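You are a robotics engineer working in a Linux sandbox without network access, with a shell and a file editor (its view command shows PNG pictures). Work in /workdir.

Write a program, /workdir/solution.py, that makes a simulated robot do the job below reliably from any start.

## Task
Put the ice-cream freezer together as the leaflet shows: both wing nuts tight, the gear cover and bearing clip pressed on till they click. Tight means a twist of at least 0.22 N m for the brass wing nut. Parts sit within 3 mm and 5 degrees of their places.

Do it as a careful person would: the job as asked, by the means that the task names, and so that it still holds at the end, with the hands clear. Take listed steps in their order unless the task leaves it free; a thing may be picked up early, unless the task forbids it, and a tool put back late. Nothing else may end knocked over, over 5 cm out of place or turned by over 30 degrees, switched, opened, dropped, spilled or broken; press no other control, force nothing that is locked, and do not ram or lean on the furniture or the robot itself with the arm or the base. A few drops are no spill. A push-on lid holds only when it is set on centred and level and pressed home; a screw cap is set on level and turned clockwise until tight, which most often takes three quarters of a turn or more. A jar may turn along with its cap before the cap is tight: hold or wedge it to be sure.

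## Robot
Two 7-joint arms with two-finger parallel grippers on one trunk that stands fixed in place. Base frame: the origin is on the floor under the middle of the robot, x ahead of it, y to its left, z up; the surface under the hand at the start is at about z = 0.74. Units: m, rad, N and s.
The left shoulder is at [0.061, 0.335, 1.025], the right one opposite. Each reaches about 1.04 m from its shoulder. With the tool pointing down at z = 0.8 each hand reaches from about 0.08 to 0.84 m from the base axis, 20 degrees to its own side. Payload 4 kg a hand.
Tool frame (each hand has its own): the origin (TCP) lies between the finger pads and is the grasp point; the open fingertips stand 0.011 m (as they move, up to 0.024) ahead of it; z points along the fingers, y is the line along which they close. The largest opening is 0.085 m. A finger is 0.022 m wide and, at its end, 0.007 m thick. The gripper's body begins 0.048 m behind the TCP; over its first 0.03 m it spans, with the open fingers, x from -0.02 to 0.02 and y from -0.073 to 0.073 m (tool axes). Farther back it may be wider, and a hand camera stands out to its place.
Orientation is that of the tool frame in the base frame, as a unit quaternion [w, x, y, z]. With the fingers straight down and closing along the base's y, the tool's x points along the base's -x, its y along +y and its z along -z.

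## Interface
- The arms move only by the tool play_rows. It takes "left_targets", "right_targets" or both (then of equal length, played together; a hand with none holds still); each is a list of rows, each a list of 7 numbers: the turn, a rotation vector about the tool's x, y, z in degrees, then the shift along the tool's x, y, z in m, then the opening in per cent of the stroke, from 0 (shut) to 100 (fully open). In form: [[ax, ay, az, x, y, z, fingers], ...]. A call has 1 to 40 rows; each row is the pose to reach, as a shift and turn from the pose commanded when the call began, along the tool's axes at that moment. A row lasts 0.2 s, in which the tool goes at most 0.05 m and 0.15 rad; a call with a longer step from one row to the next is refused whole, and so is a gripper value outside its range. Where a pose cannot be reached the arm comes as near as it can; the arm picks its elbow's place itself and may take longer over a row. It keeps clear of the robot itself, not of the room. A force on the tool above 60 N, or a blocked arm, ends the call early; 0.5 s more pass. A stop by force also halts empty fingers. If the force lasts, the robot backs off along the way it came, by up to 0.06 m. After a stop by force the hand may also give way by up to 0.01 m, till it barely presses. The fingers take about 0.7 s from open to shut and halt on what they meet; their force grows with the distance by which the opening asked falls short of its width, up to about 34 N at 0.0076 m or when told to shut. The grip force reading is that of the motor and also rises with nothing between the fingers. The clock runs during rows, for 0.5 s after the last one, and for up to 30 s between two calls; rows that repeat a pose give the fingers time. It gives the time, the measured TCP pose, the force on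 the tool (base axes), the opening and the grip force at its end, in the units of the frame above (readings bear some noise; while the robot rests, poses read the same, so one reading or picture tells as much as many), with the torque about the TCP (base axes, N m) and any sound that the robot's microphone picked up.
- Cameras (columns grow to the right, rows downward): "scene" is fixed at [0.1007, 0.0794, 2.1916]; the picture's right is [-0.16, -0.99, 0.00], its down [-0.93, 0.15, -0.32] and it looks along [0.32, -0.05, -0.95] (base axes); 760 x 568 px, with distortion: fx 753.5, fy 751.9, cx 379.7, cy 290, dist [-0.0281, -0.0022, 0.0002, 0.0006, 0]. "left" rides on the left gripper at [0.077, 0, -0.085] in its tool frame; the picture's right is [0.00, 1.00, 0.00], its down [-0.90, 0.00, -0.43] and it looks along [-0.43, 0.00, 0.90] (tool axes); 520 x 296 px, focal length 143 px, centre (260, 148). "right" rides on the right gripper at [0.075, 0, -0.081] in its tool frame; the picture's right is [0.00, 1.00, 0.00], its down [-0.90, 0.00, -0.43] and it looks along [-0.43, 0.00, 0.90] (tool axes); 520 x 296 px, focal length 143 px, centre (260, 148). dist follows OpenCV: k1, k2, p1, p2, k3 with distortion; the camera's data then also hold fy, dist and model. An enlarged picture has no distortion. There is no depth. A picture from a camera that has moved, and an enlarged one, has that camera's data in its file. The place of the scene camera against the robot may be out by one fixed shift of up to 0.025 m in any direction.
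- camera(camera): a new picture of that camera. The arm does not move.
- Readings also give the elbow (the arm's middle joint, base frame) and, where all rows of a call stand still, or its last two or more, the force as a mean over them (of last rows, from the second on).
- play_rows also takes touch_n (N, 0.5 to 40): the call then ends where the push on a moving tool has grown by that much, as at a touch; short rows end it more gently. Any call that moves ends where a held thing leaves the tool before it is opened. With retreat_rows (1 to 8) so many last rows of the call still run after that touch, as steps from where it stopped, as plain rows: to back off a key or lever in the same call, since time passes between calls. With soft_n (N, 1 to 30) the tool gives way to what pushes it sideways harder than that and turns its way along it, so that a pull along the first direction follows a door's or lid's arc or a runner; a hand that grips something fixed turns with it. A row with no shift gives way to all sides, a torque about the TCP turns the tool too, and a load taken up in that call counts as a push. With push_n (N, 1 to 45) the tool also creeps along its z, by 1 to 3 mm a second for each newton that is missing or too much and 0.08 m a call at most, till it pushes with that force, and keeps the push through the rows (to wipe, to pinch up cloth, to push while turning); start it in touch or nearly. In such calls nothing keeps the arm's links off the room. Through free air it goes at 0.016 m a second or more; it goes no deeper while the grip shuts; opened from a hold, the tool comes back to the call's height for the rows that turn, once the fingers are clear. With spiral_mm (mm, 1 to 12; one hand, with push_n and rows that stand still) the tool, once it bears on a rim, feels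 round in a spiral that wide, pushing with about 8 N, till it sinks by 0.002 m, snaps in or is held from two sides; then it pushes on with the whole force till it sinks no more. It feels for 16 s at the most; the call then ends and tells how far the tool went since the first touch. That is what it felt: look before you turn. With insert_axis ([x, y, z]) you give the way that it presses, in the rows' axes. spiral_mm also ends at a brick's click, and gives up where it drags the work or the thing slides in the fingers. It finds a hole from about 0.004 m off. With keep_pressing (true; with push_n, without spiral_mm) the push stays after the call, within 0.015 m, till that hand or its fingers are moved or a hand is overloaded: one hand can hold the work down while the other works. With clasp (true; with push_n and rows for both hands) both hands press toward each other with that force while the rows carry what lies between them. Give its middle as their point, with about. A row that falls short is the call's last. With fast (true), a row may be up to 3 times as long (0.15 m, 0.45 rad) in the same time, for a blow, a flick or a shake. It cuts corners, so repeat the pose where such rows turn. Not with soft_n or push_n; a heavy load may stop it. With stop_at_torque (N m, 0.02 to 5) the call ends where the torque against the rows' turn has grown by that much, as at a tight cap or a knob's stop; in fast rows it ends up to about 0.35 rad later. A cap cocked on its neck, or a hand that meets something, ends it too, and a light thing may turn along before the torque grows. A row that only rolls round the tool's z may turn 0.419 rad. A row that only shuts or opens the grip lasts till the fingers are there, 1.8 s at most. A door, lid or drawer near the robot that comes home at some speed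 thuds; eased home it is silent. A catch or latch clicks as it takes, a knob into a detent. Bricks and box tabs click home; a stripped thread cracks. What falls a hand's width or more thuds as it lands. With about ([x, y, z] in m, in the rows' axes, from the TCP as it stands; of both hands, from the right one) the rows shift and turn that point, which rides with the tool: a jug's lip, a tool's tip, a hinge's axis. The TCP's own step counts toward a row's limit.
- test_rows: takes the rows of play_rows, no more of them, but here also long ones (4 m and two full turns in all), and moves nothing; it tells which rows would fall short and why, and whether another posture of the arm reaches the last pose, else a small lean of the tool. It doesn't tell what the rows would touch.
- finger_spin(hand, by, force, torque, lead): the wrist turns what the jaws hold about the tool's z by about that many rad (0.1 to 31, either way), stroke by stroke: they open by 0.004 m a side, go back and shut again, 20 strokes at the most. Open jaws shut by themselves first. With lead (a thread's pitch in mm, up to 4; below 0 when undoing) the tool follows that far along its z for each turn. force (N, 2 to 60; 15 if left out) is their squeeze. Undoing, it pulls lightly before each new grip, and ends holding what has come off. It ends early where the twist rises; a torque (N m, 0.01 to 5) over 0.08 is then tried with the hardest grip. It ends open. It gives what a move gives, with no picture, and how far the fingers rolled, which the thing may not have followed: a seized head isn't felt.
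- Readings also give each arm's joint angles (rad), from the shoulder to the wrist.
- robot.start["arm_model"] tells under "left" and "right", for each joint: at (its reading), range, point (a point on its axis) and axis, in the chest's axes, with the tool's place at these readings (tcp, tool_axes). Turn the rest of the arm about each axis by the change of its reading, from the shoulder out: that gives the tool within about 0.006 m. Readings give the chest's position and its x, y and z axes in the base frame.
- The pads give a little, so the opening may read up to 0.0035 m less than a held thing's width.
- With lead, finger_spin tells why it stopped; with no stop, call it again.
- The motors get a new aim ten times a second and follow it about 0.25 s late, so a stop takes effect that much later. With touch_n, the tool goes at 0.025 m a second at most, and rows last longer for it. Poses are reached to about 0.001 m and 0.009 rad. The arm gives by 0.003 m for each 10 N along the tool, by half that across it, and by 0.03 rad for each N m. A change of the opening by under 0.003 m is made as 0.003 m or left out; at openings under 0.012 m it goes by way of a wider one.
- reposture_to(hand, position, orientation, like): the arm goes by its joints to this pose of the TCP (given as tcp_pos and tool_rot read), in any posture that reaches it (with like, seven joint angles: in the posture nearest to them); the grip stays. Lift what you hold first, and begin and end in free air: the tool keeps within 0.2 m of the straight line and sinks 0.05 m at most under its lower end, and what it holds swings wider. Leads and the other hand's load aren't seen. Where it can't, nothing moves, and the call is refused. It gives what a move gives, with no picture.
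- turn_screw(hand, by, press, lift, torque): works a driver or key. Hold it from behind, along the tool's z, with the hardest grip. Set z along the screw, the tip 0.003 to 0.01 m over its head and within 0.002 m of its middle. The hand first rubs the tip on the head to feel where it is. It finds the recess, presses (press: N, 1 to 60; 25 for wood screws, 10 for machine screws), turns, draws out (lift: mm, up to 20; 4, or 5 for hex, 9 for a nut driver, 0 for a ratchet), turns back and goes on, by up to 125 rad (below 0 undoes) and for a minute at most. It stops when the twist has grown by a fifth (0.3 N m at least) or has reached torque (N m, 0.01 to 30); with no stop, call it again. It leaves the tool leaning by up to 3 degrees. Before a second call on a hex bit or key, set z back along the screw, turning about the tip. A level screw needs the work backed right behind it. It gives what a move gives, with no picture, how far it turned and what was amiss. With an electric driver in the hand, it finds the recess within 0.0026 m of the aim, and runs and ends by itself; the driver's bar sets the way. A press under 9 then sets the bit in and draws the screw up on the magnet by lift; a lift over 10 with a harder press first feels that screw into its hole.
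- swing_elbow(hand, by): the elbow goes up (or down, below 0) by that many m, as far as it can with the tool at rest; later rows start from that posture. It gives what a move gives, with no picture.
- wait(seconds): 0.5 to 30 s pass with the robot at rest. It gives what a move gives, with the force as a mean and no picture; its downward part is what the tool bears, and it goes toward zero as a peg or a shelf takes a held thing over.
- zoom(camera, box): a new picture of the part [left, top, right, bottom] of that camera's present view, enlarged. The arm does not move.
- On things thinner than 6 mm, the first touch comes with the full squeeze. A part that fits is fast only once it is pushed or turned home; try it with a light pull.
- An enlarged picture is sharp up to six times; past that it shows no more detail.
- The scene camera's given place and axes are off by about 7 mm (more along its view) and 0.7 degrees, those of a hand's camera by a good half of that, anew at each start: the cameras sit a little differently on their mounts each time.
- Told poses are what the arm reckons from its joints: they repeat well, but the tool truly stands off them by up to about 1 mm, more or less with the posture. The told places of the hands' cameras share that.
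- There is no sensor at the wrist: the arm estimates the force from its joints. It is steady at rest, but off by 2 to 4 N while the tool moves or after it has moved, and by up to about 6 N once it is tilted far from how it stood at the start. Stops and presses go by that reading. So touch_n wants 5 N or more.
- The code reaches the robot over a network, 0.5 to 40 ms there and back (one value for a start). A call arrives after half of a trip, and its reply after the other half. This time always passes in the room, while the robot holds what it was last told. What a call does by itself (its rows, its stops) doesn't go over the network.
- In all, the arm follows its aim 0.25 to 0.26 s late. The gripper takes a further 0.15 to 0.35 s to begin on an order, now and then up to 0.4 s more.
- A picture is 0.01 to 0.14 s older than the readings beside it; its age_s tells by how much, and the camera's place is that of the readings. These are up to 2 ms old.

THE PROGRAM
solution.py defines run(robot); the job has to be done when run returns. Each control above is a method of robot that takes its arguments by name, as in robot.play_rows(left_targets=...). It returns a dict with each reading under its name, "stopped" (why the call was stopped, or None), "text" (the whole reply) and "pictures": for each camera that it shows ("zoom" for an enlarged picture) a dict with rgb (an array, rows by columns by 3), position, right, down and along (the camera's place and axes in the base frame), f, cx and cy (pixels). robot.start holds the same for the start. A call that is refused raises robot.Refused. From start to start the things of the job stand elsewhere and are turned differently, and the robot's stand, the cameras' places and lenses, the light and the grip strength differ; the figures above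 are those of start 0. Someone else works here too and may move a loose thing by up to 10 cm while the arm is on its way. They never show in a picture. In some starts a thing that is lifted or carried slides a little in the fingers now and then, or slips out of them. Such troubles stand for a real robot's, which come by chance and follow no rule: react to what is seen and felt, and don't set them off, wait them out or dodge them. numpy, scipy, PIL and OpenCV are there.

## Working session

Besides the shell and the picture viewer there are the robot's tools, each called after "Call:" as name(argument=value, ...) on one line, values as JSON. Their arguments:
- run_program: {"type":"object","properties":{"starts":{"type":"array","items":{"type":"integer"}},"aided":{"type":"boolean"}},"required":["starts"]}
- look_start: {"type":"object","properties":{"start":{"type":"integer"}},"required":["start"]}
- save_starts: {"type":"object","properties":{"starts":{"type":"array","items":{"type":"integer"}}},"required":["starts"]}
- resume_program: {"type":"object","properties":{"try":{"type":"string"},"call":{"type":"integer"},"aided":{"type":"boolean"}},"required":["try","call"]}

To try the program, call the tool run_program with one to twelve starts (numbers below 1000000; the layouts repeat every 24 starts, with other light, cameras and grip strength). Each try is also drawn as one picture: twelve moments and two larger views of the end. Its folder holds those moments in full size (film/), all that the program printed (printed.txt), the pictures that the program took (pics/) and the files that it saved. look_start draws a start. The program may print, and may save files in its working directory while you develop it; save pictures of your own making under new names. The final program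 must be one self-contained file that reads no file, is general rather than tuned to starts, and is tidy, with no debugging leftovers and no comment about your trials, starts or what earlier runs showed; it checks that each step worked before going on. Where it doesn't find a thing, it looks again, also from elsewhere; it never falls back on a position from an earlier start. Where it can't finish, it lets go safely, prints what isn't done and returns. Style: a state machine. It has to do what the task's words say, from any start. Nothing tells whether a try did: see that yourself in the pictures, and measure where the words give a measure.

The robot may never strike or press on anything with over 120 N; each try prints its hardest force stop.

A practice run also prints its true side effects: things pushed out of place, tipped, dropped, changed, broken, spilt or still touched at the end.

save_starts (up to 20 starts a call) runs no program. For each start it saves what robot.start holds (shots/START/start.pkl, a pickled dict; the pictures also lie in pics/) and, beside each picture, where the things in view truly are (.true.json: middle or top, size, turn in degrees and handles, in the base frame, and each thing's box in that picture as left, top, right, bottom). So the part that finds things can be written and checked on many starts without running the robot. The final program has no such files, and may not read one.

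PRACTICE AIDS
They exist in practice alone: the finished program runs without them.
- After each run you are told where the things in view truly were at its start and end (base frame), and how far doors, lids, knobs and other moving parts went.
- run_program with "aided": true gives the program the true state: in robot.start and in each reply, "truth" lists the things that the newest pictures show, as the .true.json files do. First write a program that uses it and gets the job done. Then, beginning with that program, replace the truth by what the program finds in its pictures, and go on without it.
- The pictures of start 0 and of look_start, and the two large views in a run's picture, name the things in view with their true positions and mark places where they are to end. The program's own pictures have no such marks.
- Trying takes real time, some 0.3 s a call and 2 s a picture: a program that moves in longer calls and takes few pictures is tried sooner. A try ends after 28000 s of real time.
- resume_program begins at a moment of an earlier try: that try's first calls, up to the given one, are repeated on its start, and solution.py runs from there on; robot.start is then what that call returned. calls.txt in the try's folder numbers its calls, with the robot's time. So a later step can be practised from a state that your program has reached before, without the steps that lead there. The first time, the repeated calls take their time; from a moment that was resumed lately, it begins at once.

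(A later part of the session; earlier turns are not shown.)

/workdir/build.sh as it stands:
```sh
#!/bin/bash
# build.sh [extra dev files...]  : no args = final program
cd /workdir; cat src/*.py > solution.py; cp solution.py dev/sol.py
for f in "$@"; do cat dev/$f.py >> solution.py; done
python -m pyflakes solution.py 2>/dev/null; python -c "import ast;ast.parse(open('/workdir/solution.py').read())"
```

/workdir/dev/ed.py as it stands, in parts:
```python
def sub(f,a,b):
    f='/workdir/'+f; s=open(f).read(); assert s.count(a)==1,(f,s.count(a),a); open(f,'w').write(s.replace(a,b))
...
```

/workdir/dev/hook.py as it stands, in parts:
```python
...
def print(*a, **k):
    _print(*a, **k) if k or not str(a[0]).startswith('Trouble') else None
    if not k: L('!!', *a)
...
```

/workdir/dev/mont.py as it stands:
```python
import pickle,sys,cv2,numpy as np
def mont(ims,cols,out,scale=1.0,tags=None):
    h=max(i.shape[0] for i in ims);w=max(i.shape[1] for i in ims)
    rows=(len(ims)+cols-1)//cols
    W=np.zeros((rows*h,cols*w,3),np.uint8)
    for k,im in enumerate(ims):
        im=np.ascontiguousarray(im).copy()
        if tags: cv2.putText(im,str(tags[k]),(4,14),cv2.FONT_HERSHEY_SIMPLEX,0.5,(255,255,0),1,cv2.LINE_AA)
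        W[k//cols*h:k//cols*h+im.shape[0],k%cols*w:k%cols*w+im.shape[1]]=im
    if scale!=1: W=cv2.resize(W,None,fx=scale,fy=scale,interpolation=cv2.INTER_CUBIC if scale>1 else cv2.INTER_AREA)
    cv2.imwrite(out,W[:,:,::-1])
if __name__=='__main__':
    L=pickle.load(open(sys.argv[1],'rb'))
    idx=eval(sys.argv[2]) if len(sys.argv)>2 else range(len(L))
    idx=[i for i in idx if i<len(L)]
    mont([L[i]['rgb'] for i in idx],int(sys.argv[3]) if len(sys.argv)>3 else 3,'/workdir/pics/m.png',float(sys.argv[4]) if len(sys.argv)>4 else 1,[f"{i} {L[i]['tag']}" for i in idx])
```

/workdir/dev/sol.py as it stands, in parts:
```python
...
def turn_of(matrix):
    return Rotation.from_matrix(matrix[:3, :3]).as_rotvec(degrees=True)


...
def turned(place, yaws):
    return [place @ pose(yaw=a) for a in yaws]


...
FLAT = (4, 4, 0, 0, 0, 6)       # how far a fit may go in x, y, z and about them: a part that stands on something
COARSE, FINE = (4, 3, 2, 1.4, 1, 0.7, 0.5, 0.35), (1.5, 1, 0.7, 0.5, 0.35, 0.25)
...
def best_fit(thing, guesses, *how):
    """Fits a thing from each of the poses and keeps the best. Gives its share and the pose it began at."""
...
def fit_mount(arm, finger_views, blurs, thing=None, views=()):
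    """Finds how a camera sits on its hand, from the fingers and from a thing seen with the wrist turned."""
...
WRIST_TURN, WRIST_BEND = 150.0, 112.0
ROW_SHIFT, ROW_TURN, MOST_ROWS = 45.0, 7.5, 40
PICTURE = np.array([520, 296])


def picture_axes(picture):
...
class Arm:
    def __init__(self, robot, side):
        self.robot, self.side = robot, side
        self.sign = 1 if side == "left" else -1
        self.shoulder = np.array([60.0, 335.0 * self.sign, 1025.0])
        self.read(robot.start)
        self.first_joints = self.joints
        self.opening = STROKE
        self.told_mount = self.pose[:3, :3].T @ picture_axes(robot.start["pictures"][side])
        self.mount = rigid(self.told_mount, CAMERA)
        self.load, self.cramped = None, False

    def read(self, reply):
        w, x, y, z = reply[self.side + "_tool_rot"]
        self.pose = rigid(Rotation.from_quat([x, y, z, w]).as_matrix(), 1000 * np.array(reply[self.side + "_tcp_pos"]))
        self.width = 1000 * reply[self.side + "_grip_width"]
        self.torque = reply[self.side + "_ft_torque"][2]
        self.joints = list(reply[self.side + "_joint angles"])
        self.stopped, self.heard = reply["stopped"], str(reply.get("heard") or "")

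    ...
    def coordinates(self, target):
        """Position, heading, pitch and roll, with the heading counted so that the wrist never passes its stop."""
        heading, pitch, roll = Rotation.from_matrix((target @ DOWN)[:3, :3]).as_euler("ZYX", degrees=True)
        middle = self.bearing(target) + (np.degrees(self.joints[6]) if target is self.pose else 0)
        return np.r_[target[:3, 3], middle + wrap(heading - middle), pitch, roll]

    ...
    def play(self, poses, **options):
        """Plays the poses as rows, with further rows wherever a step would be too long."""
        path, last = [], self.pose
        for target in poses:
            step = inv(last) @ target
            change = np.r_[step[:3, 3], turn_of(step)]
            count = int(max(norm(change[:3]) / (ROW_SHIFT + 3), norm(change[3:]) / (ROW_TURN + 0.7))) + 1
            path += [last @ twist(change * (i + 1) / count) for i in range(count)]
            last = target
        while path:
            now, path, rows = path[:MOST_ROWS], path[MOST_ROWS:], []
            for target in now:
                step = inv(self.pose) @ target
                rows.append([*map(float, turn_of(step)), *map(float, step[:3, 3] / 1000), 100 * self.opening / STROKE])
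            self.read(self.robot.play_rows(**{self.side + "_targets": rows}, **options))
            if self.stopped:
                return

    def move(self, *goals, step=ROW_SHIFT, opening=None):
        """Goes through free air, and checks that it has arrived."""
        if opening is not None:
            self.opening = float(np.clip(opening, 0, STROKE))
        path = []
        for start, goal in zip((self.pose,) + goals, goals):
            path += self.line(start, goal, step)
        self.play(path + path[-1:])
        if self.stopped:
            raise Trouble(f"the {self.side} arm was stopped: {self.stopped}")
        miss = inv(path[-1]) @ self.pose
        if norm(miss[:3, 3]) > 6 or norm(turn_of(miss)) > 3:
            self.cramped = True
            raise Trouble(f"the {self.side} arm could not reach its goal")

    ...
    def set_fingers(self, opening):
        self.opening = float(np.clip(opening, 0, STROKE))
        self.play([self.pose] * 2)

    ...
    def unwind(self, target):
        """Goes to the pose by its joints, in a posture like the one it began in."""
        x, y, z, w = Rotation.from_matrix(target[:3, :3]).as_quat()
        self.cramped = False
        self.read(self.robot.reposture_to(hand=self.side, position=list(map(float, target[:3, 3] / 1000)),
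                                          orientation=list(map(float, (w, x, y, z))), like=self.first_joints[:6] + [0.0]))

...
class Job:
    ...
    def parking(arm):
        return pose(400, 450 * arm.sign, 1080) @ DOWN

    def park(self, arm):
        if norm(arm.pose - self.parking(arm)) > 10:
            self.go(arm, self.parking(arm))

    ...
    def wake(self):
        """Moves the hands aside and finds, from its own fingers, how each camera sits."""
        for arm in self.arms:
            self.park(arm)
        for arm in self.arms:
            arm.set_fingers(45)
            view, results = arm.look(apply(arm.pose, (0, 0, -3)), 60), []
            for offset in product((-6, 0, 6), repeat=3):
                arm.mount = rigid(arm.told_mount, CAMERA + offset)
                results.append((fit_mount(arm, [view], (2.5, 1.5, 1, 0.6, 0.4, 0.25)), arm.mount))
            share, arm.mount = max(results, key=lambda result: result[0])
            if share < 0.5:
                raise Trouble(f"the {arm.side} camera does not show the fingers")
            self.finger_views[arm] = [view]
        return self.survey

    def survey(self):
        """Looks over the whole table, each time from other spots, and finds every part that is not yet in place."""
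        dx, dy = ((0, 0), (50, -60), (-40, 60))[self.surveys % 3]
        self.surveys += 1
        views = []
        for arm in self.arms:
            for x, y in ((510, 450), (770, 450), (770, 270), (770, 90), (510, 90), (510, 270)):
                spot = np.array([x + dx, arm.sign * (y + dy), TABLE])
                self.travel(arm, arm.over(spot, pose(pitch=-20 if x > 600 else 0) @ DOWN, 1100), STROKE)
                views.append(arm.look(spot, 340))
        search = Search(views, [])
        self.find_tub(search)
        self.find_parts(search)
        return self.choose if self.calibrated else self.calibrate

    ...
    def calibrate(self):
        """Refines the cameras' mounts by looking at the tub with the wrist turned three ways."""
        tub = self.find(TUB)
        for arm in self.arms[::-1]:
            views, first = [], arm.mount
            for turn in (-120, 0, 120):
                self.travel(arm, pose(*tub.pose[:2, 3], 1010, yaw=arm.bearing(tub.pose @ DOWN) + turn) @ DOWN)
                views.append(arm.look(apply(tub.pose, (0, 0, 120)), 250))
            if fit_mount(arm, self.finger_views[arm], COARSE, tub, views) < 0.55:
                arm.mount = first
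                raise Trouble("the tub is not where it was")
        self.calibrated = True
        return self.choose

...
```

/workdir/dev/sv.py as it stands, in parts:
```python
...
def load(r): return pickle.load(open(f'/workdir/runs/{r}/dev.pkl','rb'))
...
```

```bash
cd /workdir; python dev/lg.py 012_start51 40 48 . 400| head -30; echo; python dev/lg.py 012_start57 20 50 'r |!!' 300| head -30; for s in 48 49 51 52 57 64; do grep -E 'FIT.* tub|MOUNT' runs/012_start$s/log.txt | head -3|cut -c1-170; done
```

```text
40 l 30r  (622.9 99.8 1011.7 -142.7 0.1 0.1) e(0 -0.5 1.7) F(-1 -0 3) Tz0.08 w85.3 J90,113,1319  
42 l 40r  (623.1 100.0 1011.1 132.5 0.3 0) e(0.2 -0.3 1.0) F(-2 -3 1) Tz0.20 w85.3 J114,175,1185  {left hand out of reach, approached as far as the arm can: row 20 (row 20: joint 7 at its end (1 is at the shoulder); short by 0 m and 0.087 rad)}
43 !! Trouble: row 1 steps farther than a row can; nothing moved
43 == recover cream cylinder
43 == survey cream cylinder
44 l 28r  (618.1 104.3 1011.5 130.8 0.3 -0.1) e(143.5 -283.0 -88.5) F(-2 -2 -2) Tz0.11 w85.3 J118,175,1169  {left hand out of reach, approached as far as the arm can: row 3 (row 3: joint 6, 7 at its end (1 is at the shoulder); short by 0.006 m and 0.052 rad)}
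44 !! Trouble: the left arm could not reach its goal
44 == recover cream cylinder
45 l reposture_to {position: [0.4, 0.45, 1.08], orientation: [0, 1.0, 0, 0], like: [0, 0.19, -0.46, 1.4, 0.08, 1.56, 0]} (400.0 450.4 1080.5 0.2 0.1 0)  F(-0 2 -1) Tz0.00 w85.3 J81,18,1442  
45 == survey cream cylinder
46 l 4r  (384.9 507.2 1099.5 -0.5 0.1 -0.1) e(0.3 -0.1 -0.5) F(-0 -2 1) Tz0.08 w85.3 J84,28,1441  
48 l 11r  (680.3 507.9 1100.9 0.2 -20.3 0) e(-0.3 0.6 0.9) F(-2 -1 -0) Tz0.11 w85.3 J73,17,1377  

20 l 8r  (399.9 450.7 1080.4 -0.1 0.1 -0.1) e(-0.1 0.7 0.4) F(0 -1 3) Tz-0.11 w85.1 J81,23,1442  
21 r 3r  (433.9 -450.4 1099.7 0) e(-0.3 0.1 -0.3) F(-3 1 -0) Tz0.06 w85.1 J86,6,1431  
23 r 11r  (728.5 -450.8 1099.9 -0.1 -19.8 0) e(-0.1 -0.3 -0.1) F(-2 -1 -1) Tz0.03 w85.1 J81,-2,1330  
25 r 8r  (728.2 -270.3 1100.6 -0.1 -19.8 -0.1) e(-0.4 0.2 0.6) F(-1 -1 -0) Tz0.12 w85.1 J80,-20,1341  
27 r 7r  (728.1 -151.7 1099.8 0 -20.3 -0.1) e(-0.5 -61.2 -0.2) F(-2 -2 -2) Tz0.08 w85.1 J97,-38,1263  {right hand out of reach, approached as far as the arm can: row 4 (row 4: joint 1 at its end (1 is at the shoulder); short by 0.015 m and 0 rad)}
27 !! Trouble: the right arm could not reach its goal
27 == recover cream cylinder
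28 r reposture_to {position: [0.4, -0.45, 1.08], orientation: [0, 1.0, 0, 0], like: [2.0, -0.63, 1.32, 1.61, 0.61, 1.68, 0]} (400.2 -450.5 1080.0 0 0.2 0.1)  F(-0 0 -1) Tz0.13 w85.1 J91,-17,1382  
29 l 5r  (485.7 387.1 1099.3 -0.1 0.1 -0.1) e(0.2 -0.7 -0.7) F(-0 0 1) Tz-0.17 w85.1 J87,14,1428  
31 l 11r  (774.7 389.4 1099.9 0.1 -20.1 0) e(-0.5 1.6 -0.1) F(-1 -2 1) Tz-0.03 w85.1 J85,10,1312  
33 l 8r  (775.7 208.0 1100.1 0.1 -20.1 0.1) e(0.5 0.2 0.1) F(-1 0 1) Tz-0.08 w85.1 J88,-7,1295  
35 l 8r  (796.6 18.3 1100.2 2.6 -31.7 -6.2) e(0.1 -0.4 0.2) F(-2 -1 1) Tz-0.05 w85.1 J75,-23,1273  
37 l 12r  (485.3 27.8 1098.0 0.3 -0.5 -0.1) e(-0.2 0 -2.0) F(-0 -1 2) Tz0.00 w85.1 J93,-29,1390  
39 l 8r  (485.6 207.4 1100.9 -0.3 -0.2 0.3) e(0.1 -0.4 0.9) F(-1 -2 -1) Tz-0.13 w85.1 J88,-9,1424  
41 l 10r  (399.9 450.3 1078.9 0.1 0.2 -0.2) e(-0.1 0.3 -1.1) F(-1 -1 0) Tz-0.14 w85.1 J81,25,1442  
42 r 5r  (484.4 -389.9 1099.7 0.1 -0.1 -0.2) e(0.2 0.6 -0.3) F(-1 -1 -2) Tz0.13 w85.1 J95,-23,1377  
44 r 11r  (777.8 -391.1 1100.8 -0.2 -20.1 0.3) e(-0.8 -0.6 0.8) F(-0 -1 -3) Tz0.08 w85.1 J92,-8,1271  
46 r 8r  (779.8 -232.7 1099.4 -0.2 -20.1 0.3) e(-0.7 -22.5 -0.6) F(0 -3 -2) Tz0.31 w85.1 J97,-21,1250  {right hand out of reach, approached as far as the arm can: row 6 (row 6: joint 1 at its end (1 is at the shoulder); short by 0.012 m and 0 rad)}
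46 !! Trouble: the right arm could not reach its goal
46 == recover cream cylinder
47 r reposture_to {position: [0.4, -0.45, 1.08], orientation: [0, 1.0, 0, 0], like: [2.0, -0.63, 1.32, 1.61, 0.61, 1.68, 0]} (399.4 -449.8 1080.3 0.1 -0.1 -0.2)  F(-0 1 1) Tz0.09 w85.1 J90,-17,1384  
48 l 4r  (396.1 507.3 1100.3 0.1 0.2 -0.2) e(0.6 -0.5 0.3) F(-1 -0 2) Tz-0.03 w85.1 J85,36,1438  
50 l 11r  (685.1 507.3 1100.7 -0.3 -20.1 0.5) e(-0.1 -0.5 0.7) F(-2 -1 1) Tz-0.17 w85.1 J78,31,1366  
[ 32   52.5]   FIT#0 tub [5, 11] share 0.66 d(-0.0 -0.0 0.0 0.0 0.0 0.0) (671.1 28.6 740.0 1.8 0.0 0.0) TRUE (670 30 740) yaw 1 tilt 0
[ 38   98.3]   MOUNT right 0.73 (2.0 1.8 -5.8 -0.1 0.2 0.1) (669.6 30.1 740.0 1.6 0.0 0.0) TRUE (670 30 740) yaw 1 tilt 0
[ 70  155.8]   FIT#16 tub [21, 27] share 0.59 d(2.0 -1.9 0.0 0.0 0.0 0.3) (671.7 28.3 740.0 1.8 0.0 0.0) TRUE (670 30 740) yaw 1 tilt 0
[ 32   52.6]   FIT#0 tub [6, 12] share 0.61 d(-0.0 0.0 0.0 0.0 0.0 -0.0) (601.8 29.9 740.0 90.1 0.0 0.0) TRUE (600 30 740) yaw -90 tilt 0
[ 58   87.6]   FIT#1 tub [18, 24, 19] share 0.61 d(0.0 -0.0 0.0 0.0 0.0 0.0) (601.3 29.9 740.0 90.1 0.0 0.0) TRUE (600 30 740) yaw -90 tilt 0
[ 64  133.6]   MOUNT right 0.78 (-0.0 -2.1 1.8 0.3 0.2 0.4) (599.6 29.9 740.0 -89.9 0.0 0.0) TRUE (600 30 740) yaw -90 tilt 0
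[ 32   51.8]   FIT#0 tub [6, 5] share 0.67 d(0.0 0.0 0.0 0.0 0.0 0.0) (622.4 101.4 740.0 73.1 0.0 0.0) TRUE (623 100 740) yaw -95 tilt 0
[ 38   96.8]   MOUNT right 0.58 (0.7 -0.7 -1.7 -0.8 0.6 -0.0) (622.9 100.3 740.0 -105.3 0.0 0.0) TRUE (623 100 740) yaw -95 tilt 0
[ 70  153.3]   FIT#16 tub [21] share 0.62 d(-1.4 -1.0 0.0 0.0 0.0 -0.0) (622.2 101.9 740.0 -105.3 0.0 0.0) TRUE (623 100 740) yaw -95 tilt 0
[ 32   52.4]   FIT#0 tub [6, 12] share 0.76 d(0.0 -0.0 0.0 0.0 0.0 -0.0) (596.1 62.4 740.0 88.5 0.0 0.0) TRUE (596 62 740) yaw -91 tilt 0
[ 38   98.0]   MOUNT right 0.75 (1.8 -5.3 -5.5 0.2 -0.1 0.5) (596.1 62.0 740.0 -91.2 0.0 0.0) TRUE (596 62 740) yaw -91 tilt 0
[ 70  154.6]   FIT#16 tub [21] share 0.85 d(-1.4 -0.1 0.0 0.0 0.0 -0.1) (596.0 63.4 740.0 -91.3 0.0 0.0) TRUE (596 62 740) yaw -91 tilt 0
[ 72  106.6]   FIT#0 tub [28, 22] share 0.72 d(-0.0 -0.0 0.0 0.0 0.0 -0.0) (629.2 -69.1 740.0 83.4 0.0 0.0) TRUE (629 -69 740) yaw -97 tilt 0
[139  230.7]   FIT#14 tub [57, 51] share 0.71 d(0.0 0.2 0.0 0.0 0.0 0.0) (629.4 -69.2 740.0 -96.5 0.0 0.0) TRUE (629 -69 740) yaw -97 tilt 0
[ 32   51.6]   FIT#0 tub [12, 6] share 0.79 d(-0.0 0.0 0.0 0.0 0.0 0.0) (559.4 -6.2 740.0 177.7 0.0 0.0) TRUE (559 -6 740) yaw 177 tilt 0
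[ 38   96.7]   MOUNT right 0.79 (-0.2 -1.9 -3.6 -0.1 0.0 -0.5) (558.4 -6.1 740.0 -2.4 0.0 0.0) TRUE (559 -6 740) yaw 177 tilt 0
[ 70  152.8]   FIT#16 tub [28, 22] share 0.76 d(0.4 -0.0 0.0 0.0 0.0 -0.2) (558.8 -6.2 740.0 -2.5 0.0 0.0) TRUE (559 -6 740) yaw 177 tilt 0
```

```bash
cd /workdir; python dev/sv.py 012_start51 "f[0]" 012_start49 "[5,6,7,11,12]" -3x1
```

```text
(no output)
```

View /workdir/pics/m.png

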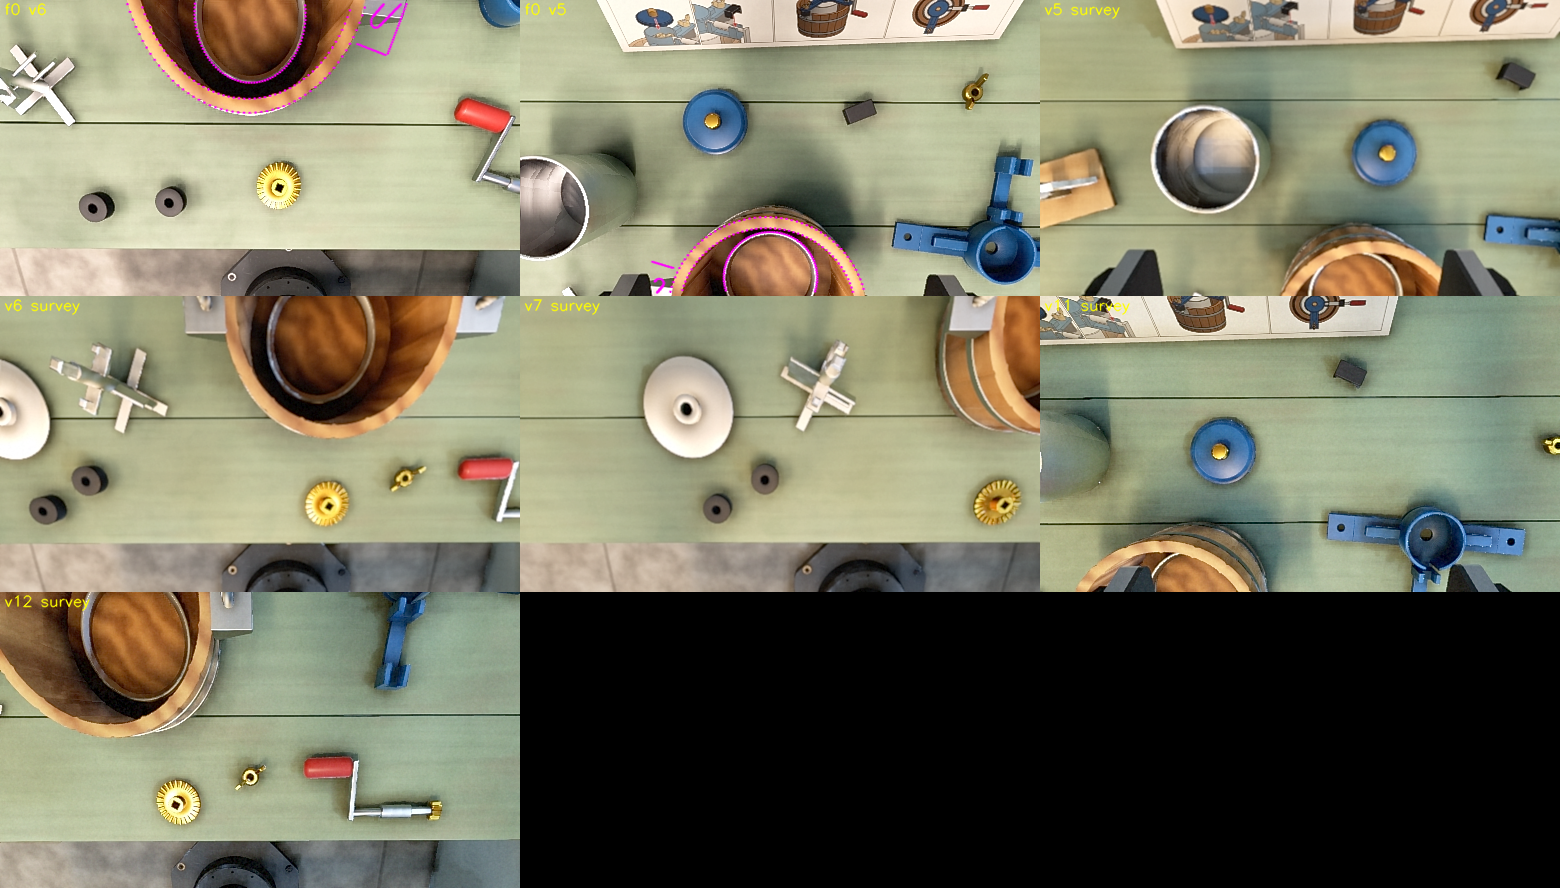

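```bash
cd /workdir; python - <<'E'
import pickle,numpy as np
S=pickle.load(open('shots/0/start.pkl','rb'))
for h in('left','right'):
    m=S['arm_model'][h]
    print(h,{k:(v if k!='joints' else '') for k,v in m.items()} if isinstance(m,dict) else m)
    for j in m['joints']: print(j)
for s in range(24):
    S=pickle.load(open(f'shots/{s}/start.pkl','rb'))
    print(s,np.round(S['left_joint angles'],2),np.round(S['right_joint angles'],2),np.round(S['left_tcp_pos'],2),np.round(S['right_tcp_pos'],2))
E
```

```text
left {'at': [0.26058, 0.35116, -0.40561, 1.2062, 0.13648, 1.61042, 2.5035], 'range': [[-3.05433, 3.05433], [-2.19911, 2.19911], [-3.05433, 3.05433], [0.03491, 2.53073], [-3.05433, 3.05433], [-2.04204, 2.04204], [-3.05433, 3.05433]], 'point': [[0.06, 0.33, -0.1284], [0.0614, 0.3352, 0.0], [0.133, 0.3227, 0.1975], [0.1991, 0.299, 0.3959], [0.3626, 0.1699, 0.405], [0.4475, 0.1066, 0.4092], [0.4474, 0.1065, 0.2418]], 'axis': [[0.0, 0.0, -1.0], [0.2576, 0.9663, 0.0], [0.3324, -0.0886, 0.939], [0.5947, 0.7924, -0.1357], [0.8024, -0.5954, 0.0395], [0.5959, 0.8031, 0.0003], [0.0001, 0.0002, -1.0]], 'slides': [False, False, False, False, False, False, False], 'tcp': [0.4474, 0.1066, 0.0997], 'tool_axes': [[-1.0, 0.0003, -0.0001], [0.0003, 1.0, 0.0002], [0.0001, 0.0002, -1.0]]}Traceback (most recent call last):
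  File "<stdin>", line 6, in <module>
KeyError: 'joints'
```

```bash
cd /workdir; python - <<'E'
import pickle,numpy as np
np.set_printoptions(suppress=True,linewidth=200)
S=pickle.load(open('shots/0/start.pkl','rb'))
m=S['arm_model']['right']; print(m['range'],m['axis'],m['point'])
for s in range(24):
    S=pickle.load(open(f'shots/{s}/start.pkl','rb'))
    print(s,np.round(S['left_joint angles'],1),np.round(S['right_joint angles'],1),np.round(S['left_tcp_pos'],2),np.round(S['right_tcp_pos'],2))
E
```

```text
[[-3.05433, 3.05433], [-2.19911, 2.19911], [-3.05433, 3.05433], [0.03491, 2.53073], [-3.05433, 3.05433], [-2.04204, 2.04204], [-3.05433, 3.05433]] [[0.0, 0.0, 1.0], [0.3788, 0.9255, 0.0], [-0.4632, 0.1896, -0.8657], [-0.5065, 0.7449, 0.4342], [-0.7992, -0.5946, 0.0877], [-0.5969, 0.8023, -0.0002], [-0.0013, -0.0007, 1.0]] [[0.06, -0.33, -0.1284], [0.058, -0.335, 0.0], [0.153, -0.3808, 0.1821], [0.2472, -0.4159, 0.367], [0.4106, -0.2872, 0.3515], [0.4951, -0.2241, 0.3422], [0.4953, -0.2238, 0.1748]]
0 [ 0.3  0.4 -0.4  1.2  0.1  1.6  2.5] [-0.4  0.5 -1.1  1.4  0.4  1.5  2.5] [0.45 0.11 1.12] [ 0.5  -0.22  1.06]
1 [ 0.1  0.3 -0.5  1.5  0.2  1.4  2.5] [-0.2  0.3 -0.8  1.5  0.2  1.4  2.5] [0.44 0.14 1.06] [ 0.42 -0.18  1.07]
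2 [-0.1  0.4 -0.5  1.5  0.2  1.3  2.8] [-0.5  0.4 -1.3  1.6  0.4  1.5  2.4] [0.49 0.24 1.02] [ 0.41 -0.2   1.08]
3 [ 0.1  0.2 -0.4  1.4  0.1  1.5  2.7] [ 0.   0.3 -0.6  1.4  0.2  1.5  2.5] [0.41 0.2  1.12] [ 0.44 -0.15  1.1 ]
4 [-0.1  0.3 -0.8  1.5  0.2  1.4  2.5] [-0.9  0.5 -1.5  1.5  0.5  1.6  2.5] [0.43 0.16 1.06] [ 0.44 -0.31  1.09]
5 [ 0.1  0.3 -0.5  1.4  0.2  1.4  2.5] [-0.5  0.5 -1.1  1.4  0.4  1.5  2.5] [0.44 0.13 1.06] [ 0.48 -0.25  1.06]
6 [-0.   0.3 -0.6  1.4  0.2  1.5  2.6] [-0.   0.3 -0.6  1.3  0.2  1.6  2.6] [0.43 0.16 1.11] [ 0.43 -0.16  1.13]
7 [ 0.   0.2 -0.4  1.5  0.1  1.5  2.7] [-0.2  0.3 -0.9  1.5  0.2  1.4  2.5] [0.42 0.18 1.1 ] [ 0.43 -0.17  1.08]
8 [-0.1  0.4  0.6  1.3 -0.3  1.5 -2.4] [ 0.7  0.4  1.3  1.4 -0.4  1.6 -2.6] [0.47 0.56 1.06] [ 0.48 -0.36  1.11]
9 [ 0.3  0.4 -0.4  1.4  0.2  1.4  2.4] [ 2.  -0.5  1.4  1.5  0.5  1.7  2.6] [0.45 0.09 1.04] [ 0.42 -0.34  1.12]
10 [ 0.1  0.2 -0.4  1.4  0.1  1.6  2.7] [-0.7  0.6 -1.4  1.6  0.6  1.5  2.4] [0.42 0.19 1.13] [ 0.46 -0.28  1.02]
11 [-0.1  0.3 -0.7  1.5  0.2  1.4  2.6] [-0.3  0.3 -0.9  1.4  0.2  1.5  2.5] [0.43 0.17 1.07] [ 0.42 -0.18  1.12]
12 [ 0.1  0.3 -0.5  1.3  0.1  1.6  2.5] [-0.4  0.6 -1.1  1.5  0.5  1.4  2.5] [0.44 0.14 1.12] [ 0.49 -0.23  1.03]
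13 [ 0.1  0.3 -0.5  1.3  0.1  1.5  2.6] [-0.3  0.5 -0.9  1.4  0.4  1.4  2.5] [0.44 0.14 1.11] [ 0.5  -0.21  1.03]
14 [ 0.1  0.3 -0.5  1.3  0.2  1.6  2.5] [-0.9  0.3 -1.5  1.5  0.3  1.6  2.5] [0.44 0.12 1.11] [ 0.39 -0.25  1.13]
15 [-0.2  0.3 -0.8  1.5  0.2  1.4  2.5] [-0.6  0.6 -1.2  1.5  0.6  1.4  2.4] [0.43 0.17 1.07] [ 0.48 -0.25  1.03]
16 [ 0.4  0.6 -0.3  0.8  0.2  1.8  2.5] [-0.8  0.4 -1.6  1.5  0.4  1.6  2.4] [0.54 0.05 1.11] [ 0.39 -0.24  1.13]
17 [ 0.1  0.2 -0.4  1.4  0.1  1.6  2.7] [-0.3  0.3 -1.   1.4  0.3  1.5  2.5] [0.42 0.18 1.13] [ 0.42 -0.18  1.1 ]
18 [ 0.1  0.4 -0.6  1.4  0.2  1.4  2.4] [-0.3  0.5 -1.   1.4  0.5  1.4  2.5] [0.44 0.12 1.06] [ 0.5  -0.21  1.02]
19 [-0.1  0.4 -0.8  1.5  0.3  1.4  2.4] [-0.6  0.3 -1.3  1.5  0.3  1.5  2.5] [0.44 0.14 1.05] [ 0.4  -0.22  1.11]
20 [ 0.1  0.4 -0.5  1.4  0.2  1.4  2.5] [ 2.  -0.6  1.4  1.5  0.6  1.7  2.6] [0.44 0.12 1.05] [ 0.42 -0.34  1.13]
21 [-0.1  0.3 -0.7  1.5  0.2  1.5  2.6] [-0.1  0.3 -0.8  1.4  0.2  1.5  2.5] [0.43 0.17 1.09] [ 0.43 -0.16  1.1 ]
22 [ 2.4 -0.8  1.4  1.5  0.8  1.7  2.2] [-0.3  0.3 -0.9  1.5  0.2  1.5  2.6] [0.47 0.27 1.08] [ 0.42 -0.19  1.1 ]
23 [ 0.2  0.3 -0.4  1.4  0.1  1.4  2.5] [-0.7  0.6 -1.3  1.5  0.5  1.5  2.5] [0.44 0.13 1.07] [ 0.47 -0.28  1.04]
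```

```bash
cd /workdir/dev; cat ed.py; python - <<'E'
from ed import *
sub(A,'''        self.first_joints = self.joints
''','')
sub(A,'''PICTURE = np.array([520, 296])
''','''PICTURE = np.array([520, 296])
EASY_POSTURE = [-0.33, 0.15, 0.0, 1.55, 0.0, 1.4, 0.33]     # elbow up, every joint far from its stops
''')
sub(A,'(np.degrees(self.joints[6]) if target is self.pose else 0)','(self.wrist_turn if target is self.pose else 0)')
sub(A,'''        self.joints = list(reply[self.side + "_joint angles"])
''','''        self.wrist_turn = -self.sign * np.degrees(reply[self.side + "_joint angles"][6])
''')
sub(A,'''            if self.stopped:
                return

    def move''','''            if self.stopped or self.misses(now[-1]):
                return

    def misses(self, target):
        miss = inv(target) @ self.pose
        return norm(miss[:3, 3]) > 6 or norm(turn_of(miss)) > 3

    def move''')
sub(A,'''        miss = inv(path[-1]) @ self.pose
        if norm(miss[:3, 3]) > 6 or norm(turn_of(miss)) > 3:
''','''        if self.misses(path[-1]):
''')
sub(A,'''Goes to the pose by its joints, in a posture like the one it began in.''','''Goes to the pose by its joints, into the easy posture.''')
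sub(A,'like=self.first_joints[:6] + [0.0]','like=EASY_POSTURE')
sub(A,'ROW_SHIFT, ROW_TURN, MOST_ROWS = 45.0, 7.5, 40','ROW_SHIFT, ROW_TURN, MOST_ROWS = 42.0, 7.0, 40')
sub(G,'''        for arm in self.arms:
            self.park(arm)
        for arm in self.arms:
            arm.set_fingers(45)''','''        for arm in self.arms:
            with suppress(self.robot.Refused):
                arm.unwind(self.parking(arm))
            self.park(arm)
        for arm in self.arms:
            arm.set_fingers(45)''')
sub(G,'(770, 90), (510, 90)','(770, 90), (630, 30), (510, 90)')
sub(G,'''            if fit_mount(arm, self.finger_views[arm], COARSE, tub, views) < 0.55:''','''            best_fit(tub, turned(tub.pose, (0, -10, 10)), views, (), FLAT, COARSE[:4])
            if fit_mount(arm, self.finger_views[arm], COARSE, tub, views) < 0.55:''')
E
cd ..; ./build.sh hook
```

```text
def sub(f,a,b):
    f='/workdir/'+f; s=open(f).read(); assert s.count(a)==1,(f,s.count(a),a); open(f,'w').write(s.replace(a,b))
def between(f,a,b,new):
    f='/workdir/'+f; s=open(f).read(); i=s.index(a); j=s.index(b,i+1) if b else len(s); open(f,'w').write(s[:i]+new+s[j:])
J='src/g_job.py'; P='src/b_parts.py'; V='src/c_vision.py'; A='src/d_arm.py'; S='src/e_search.py'; L='src/f_plan.py'; G='src/a_geometry.py'Traceback (most recent call last):
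  File "<stdin>", line 30, in <module>
  File "/workdir/dev/ed.py", line 2, in sub
    f='/workdir/'+f; s=open(f).read(); assert s.count(a)==1,(f,s.count(a),a); open(f,'w').write(s.replace(a,b))
                                              ^^^^^^^^^^^^^
AssertionError: ('/workdir/src/a_geometry.py', 0, '        for arm in self.arms:\n            self.park(arm)\n        for arm in self.arms:\n            arm.set_fingers(45)')
```

Call:
run_program(starts=[48,49,51,57], aided=true)

```text
start 48: the program ran to its end; ended at 712 s after 324 calls; force stops 0; side effects: none; picture: runs/013_start48/film.png
truly, at the start (base frame, m): wooden freezer tub middle [0.67, 0.03, 0.827], turned 1.0 degrees; cream cylinder middle [0.762, 0.218, 0.802], turned 106.0 degrees; dasher middle [0.544, 0.213, 0.82], turned -73.0 degrees; white scraper middle [0.656, 0.346, 0.804], turned -103.0 degrees; white scraper middle [0.672, 0.412, 0.804], turned 77.0 degrees; cylinder lid middle [0.492, 0.398, 0.749], turned -170.0 degrees; blue gear frame middle [0.661, -0.281, 0.76], turned -92.0 degrees; black spacer middle [0.513, -0.013, 0.753], turned 69.0 degrees; black spacer middle [0.797, 0.32, 0.753], turned -106.0 degrees; brass crown gear middle [0.445, 0.057, 0.751], turned -50.0 degrees; freezer crank middle [0.5, -0.183, 0.751], turned 131.0 degrees; brass wing nut middle [0.709, -0.488, 0.751], turned -36.0 degrees; brass wing nut middle [0.474, -0.428, 0.751], turned 68.0 degrees; blue gear cover middle [0.66, -0.134, 0.754], turned -77.0 degrees; black bearing clip middle [0.538, -0.358, 0.75], turned 62.0 degrees; drying stand middle [0.664, 0.379, 0.792], turned -103.0 degrees
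truly, at the end (base frame, m): wooden freezer tub middle [0.649, 0.026, 0.827], turned 71.0 degrees; cream cylinder middle [0.649, 0.027, 0.814], turned 154.0 degrees; dasher middle [0.649, 0.027, 0.836], turned -105.0 degrees; white scraper middle [0.655, 0.051, 0.82], turned 75.0 degrees; white scraper middle [0.692, 0.468, 0.758], turned -106.0 degrees; cylinder lid middle [0.492, 0.398, 0.749], turned -170.0 degrees; blue gear frame middle [0.661, -0.281, 0.76], turned -92.0 degrees; black spacer middle [0.513, -0.013, 0.753], turned 69.0 degrees; black spacer middle [0.797, 0.32, 0.753], turned -106.0 degrees; brass crown gear middle [0.445, 0.057, 0.751], turned -50.0 degrees; freezer crank middle [0.5, -0.183, 0.751], turned 131.0 degrees; brass wing nut middle [0.709, -0.488, 0.751], turned -36.0 degrees; brass wing nut middle [0.474, -0.428, 0.751], turned 68.0 degrees; blue gear cover middle [0.66, -0.134, 0.754], turned -77.0 degrees; black bearing clip middle [0.538, -0.358, 0.75], turned 62.0 degrees; drying stand middle [0.666, 0.376, 0.792], turned -106.0 degrees
Not done: scraper, lid, spacer, spacer, gear frame, wing nut, wing nut, crown gear, crank, gear cover, bearing clip
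left 11 t 712.4

start 49: the program ran to its end; ended at 410 s after 198 calls; force stops 0; side effects: ic scraper0 is still touched; picture: runs/013_start49/film.png
truly, at the start (base frame, m): wooden freezer tub middle [0.6, 0.03, 0.827], turned -90.0 degrees; cream cylinder middle [0.759, 0.172, 0.802], turned 95.0 degrees; dasher middle [0.559, 0.231, 0.82], turned 154.0 degrees; white scraper middle [0.731, 0.33, 0.804], turned -74.0 degrees; white scraper middle [0.712, 0.395, 0.804], turned 106.0 degrees; cylinder lid middle [0.541, 0.371, 0.749], turned -2.0 degrees; blue gear frame middle [0.627, -0.232, 0.76], turned 85.0 degrees; black spacer middle [0.437, 0.346, 0.753], turned -58.0 degrees; black spacer middle [0.47, 0.288, 0.753], turned 168.0 degrees; brass crown gear middle [0.44, 0.009, 0.751], turned 60.0 degrees; freezer crank middle [0.455, -0.225, 0.751], turned 161.0 degrees; brass wing nut middle [0.47, -0.08, 0.751], turned -54.0 degrees; brass wing nut middle [0.766, -0.381, 0.751], turned -103.0 degrees; blue gear cover middle [0.761, -0.003, 0.754], turned -51.0 degrees; black bearing clip middle [0.846, -0.146, 0.75], turned -115.0 degrees; drying stand middle [0.721, 0.363, 0.792], turned -74.0 degrees
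truly, at the end (base frame, m): wooden freezer tub middle [0.6, 0.03, 0.827], turned -90.0 degrees; cream cylinder middle [0.599, 0.03, 0.814], turned 3.0 degrees; dasher middle [0.598, 0.033, 0.837], turned 93.0 degrees; white scraper middle [0.73, 0.331, 0.89], turned -72.0 degrees; white scraper middle [0.712, 0.395, 0.804], turned 106.0 degrees; cylinder lid middle [0.541, 0.371, 0.749], turned -2.0 degrees; blue gear frame middle [0.627, -0.232, 0.76], turned 85.0 degrees; black spacer middle [0.437, 0.346, 0.753], turned -58.0 degrees; black spacer middle [0.47, 0.288, 0.753], turned 168.0 degrees; brass crown gear middle [0.44, 0.009, 0.751], turned 60.0 degrees; freezer crank middle [0.455, -0.225, 0.751], turned 161.0 degrees; brass wing nut middle [0.47, -0.08, 0.751], turned -54.0 degrees; brass wing nut middle [0.766, -0.381, 0.751], turned -103.0 degrees; blue gear cover middle [0.761, -0.003, 0.754], turned -51.0 degrees; black bearing clip middle [0.846, -0.146, 0.75], turned -115.0 degrees; drying stand middle [0.721, 0.362, 0.792], turned -74.0 degrees
Not done: scraper, scraper, lid, spacer, spacer, gear frame, wing nut, wing nut, crown gear, crank, gear cover, bearing clip
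left 12 t 409.5

start 51: the program ran to its end; ended at 792 s after 396 calls; force stops 0; side effects: none; picture: runs/013_start51/film.png
truly, at the start (base frame, m): wooden freezer tub middle [0.623, 0.1, 0.827], turned -95.0 degrees; cream cylinder middle [0.717, 0.301, 0.802], turned 108.0 degrees; dasher middle [0.567, 0.321, 0.82], turned 33.0 degrees; white scraper middle [0.731, 0.408, 0.804], turned -77.0 degrees; white scraper middle [0.715, 0.474, 0.804], turned 103.0 degrees; cylinder lid middle [0.506, 0.477, 0.749], turned -98.0 degrees; blue gear frame middle [0.691, -0.162, 0.76], turned -98.0 degrees; black spacer middle [0.452, 0.195, 0.753], turned 12.0 degrees; black spacer middle [0.445, 0.284, 0.753], turned -130.0 degrees; brass crown gear middle [0.468, 0.068, 0.751], turned -22.0 degrees; freezer crank middle [0.502, -0.195, 0.751], turned 143.0 degrees; brass wing nut middle [0.832, -0.128, 0.751], turned 155.0 degrees; brass wing nut middle [0.64, -0.442, 0.751], turned 23.0 degrees; blue gear cover middle [0.799, 0.163, 0.754], turned 161.0 degrees; black bearing clip middle [0.81, 0.0, 0.75], turned 111.0 degrees
truly, at the end (base frame, m): wooden freezer tub middle [0.625, 0.098, 0.827], turned -98.0 degrees; cream cylinder middle [0.625, 0.097, 0.814], turned 78.0 degrees; dasher middle [0.626, 0.098, 0.836], turned 78.0 degrees; white scraper middle [0.621, 0.074, 0.82], turned -102.0 degrees; white scraper middle [0.715, 0.474, 0.804], turned 104.0 degrees; cylinder lid middle [0.506, 0.477, 0.749], turned -98.0 degrees; blue gear frame middle [0.691, -0.162, 0.76], turned -98.0 degrees; black spacer middle [0.452, 0.195, 0.753], turned 12.0 degrees; black spacer middle [0.445, 0.284, 0.753], turned -130.0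 degrees; brass crown gear middle [0.468, 0.068, 0.751], turned -22.0 degrees; freezer crank middle [0.502, -0.195, 0.751], turned 143.0 degrees; brass wing nut middle [0.832, -0.128, 0.751], turned 155.0 degrees; brass wing nut middle [0.64, -0.442, 0.751], turned 23.0 degrees; blue gear cover middle [0.799, 0.163, 0.754], turned 161.0 degrees; black bearing clip middle [0.81, 0.0, 0.75], turned 111.0 degrees
Not done: scraper, lid, spacer, spacer, gear frame, wing nut, wing nut, crown gear, crank, gear cover, bearing clip
left 11 t 791.6

start 57: the program ran to its end; ended at 448 s after 215 calls; force stops 0; side effects: ic scraper0 is still touched; picture: runs/013_start57/film.png
truly, at the start (base frame, m): wooden freezer tub middle [0.629, -0.069, 0.827], turned -97.0 degrees; cream cylinder middle [0.859, 0.298, 0.802], turned -61.0 degrees; dasher middle [0.623, 0.126, 0.82], turned 158.0 degrees; white scraper middle [0.708, 0.275, 0.804], turned -72.0 degrees; white scraper middle [0.687, 0.339, 0.804], turned 108.0 degrees; cylinder lid middle [0.567, 0.273, 0.749], turned 61.0 degrees; blue gear frame middle [0.699, -0.364, 0.76], turned -90.0 degrees; black spacer middle [0.494, -0.078, 0.753], turned 85.0 degrees; black spacer middle [0.732, 0.151, 0.753], turned 23.0 degrees; brass crown gear middle [0.446, -0.198, 0.751], turned 64.0 degrees; freezer crank middle [0.553, -0.331, 0.751], turned 169.0 degrees; brass wing nut middle [0.674, -0.551, 0.751], turned 152.0 degrees; brass wing nut middle [0.797, -0.557, 0.751], turned 77.0 degrees; blue gear cover middle [0.808, -0.011, 0.754], turned -175.0 degrees; black bearing clip middle [0.55, -0.495, 0.75], turned 33.0 degrees
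truly, at the end (base frame, m): wooden freezer tub middle [0.629, -0.069, 0.827], turned -97.0 degrees; cream cylinder middle [0.629, -0.07, 0.814], turned -119.0 degrees; dasher middle [0.631, -0.071, 0.836], turned 83.0 degrees; white scraper middle [0.702, 0.289, 0.877], turned -74.0 degrees; white scraper middle [0.681, 0.352, 0.804], turned 107.0 degrees; cylinder lid middle [0.567, 0.273, 0.749], turned 61.0 degrees; blue gear frame middle [0.699, -0.364, 0.76], turned -90.0 degrees; black spacer middle [0.494, -0.078, 0.753], turned 85.0 degrees; black spacer middle [0.732, 0.151, 0.753], turned 23.0 degrees; brass crown gear middle [0.446, -0.198, 0.751], turned 64.0 degrees; freezer crank middle [0.553, -0.331, 0.751], turned 169.0 degrees; brass wing nut middle [0.674, -0.551, 0.751], turned 152.0 degrees; brass wing nut middle [0.797, -0.557, 0.751], turned 77.0 degrees; blue gear cover middle [0.808, -0.011, 0.754], turned -175.0 degrees; black bearing clip middle [0.55, -0.495, 0.75], turned 33.0 degrees; drying stand middle [0.691, 0.32, 0.792], turned -73.0 degrees
Not done: scraper, scraper, lid, spacer, spacer, gear frame, wing nut, wing nut, crown gear, crank, gear cover, bearing clip
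left 12 t 447.7
```

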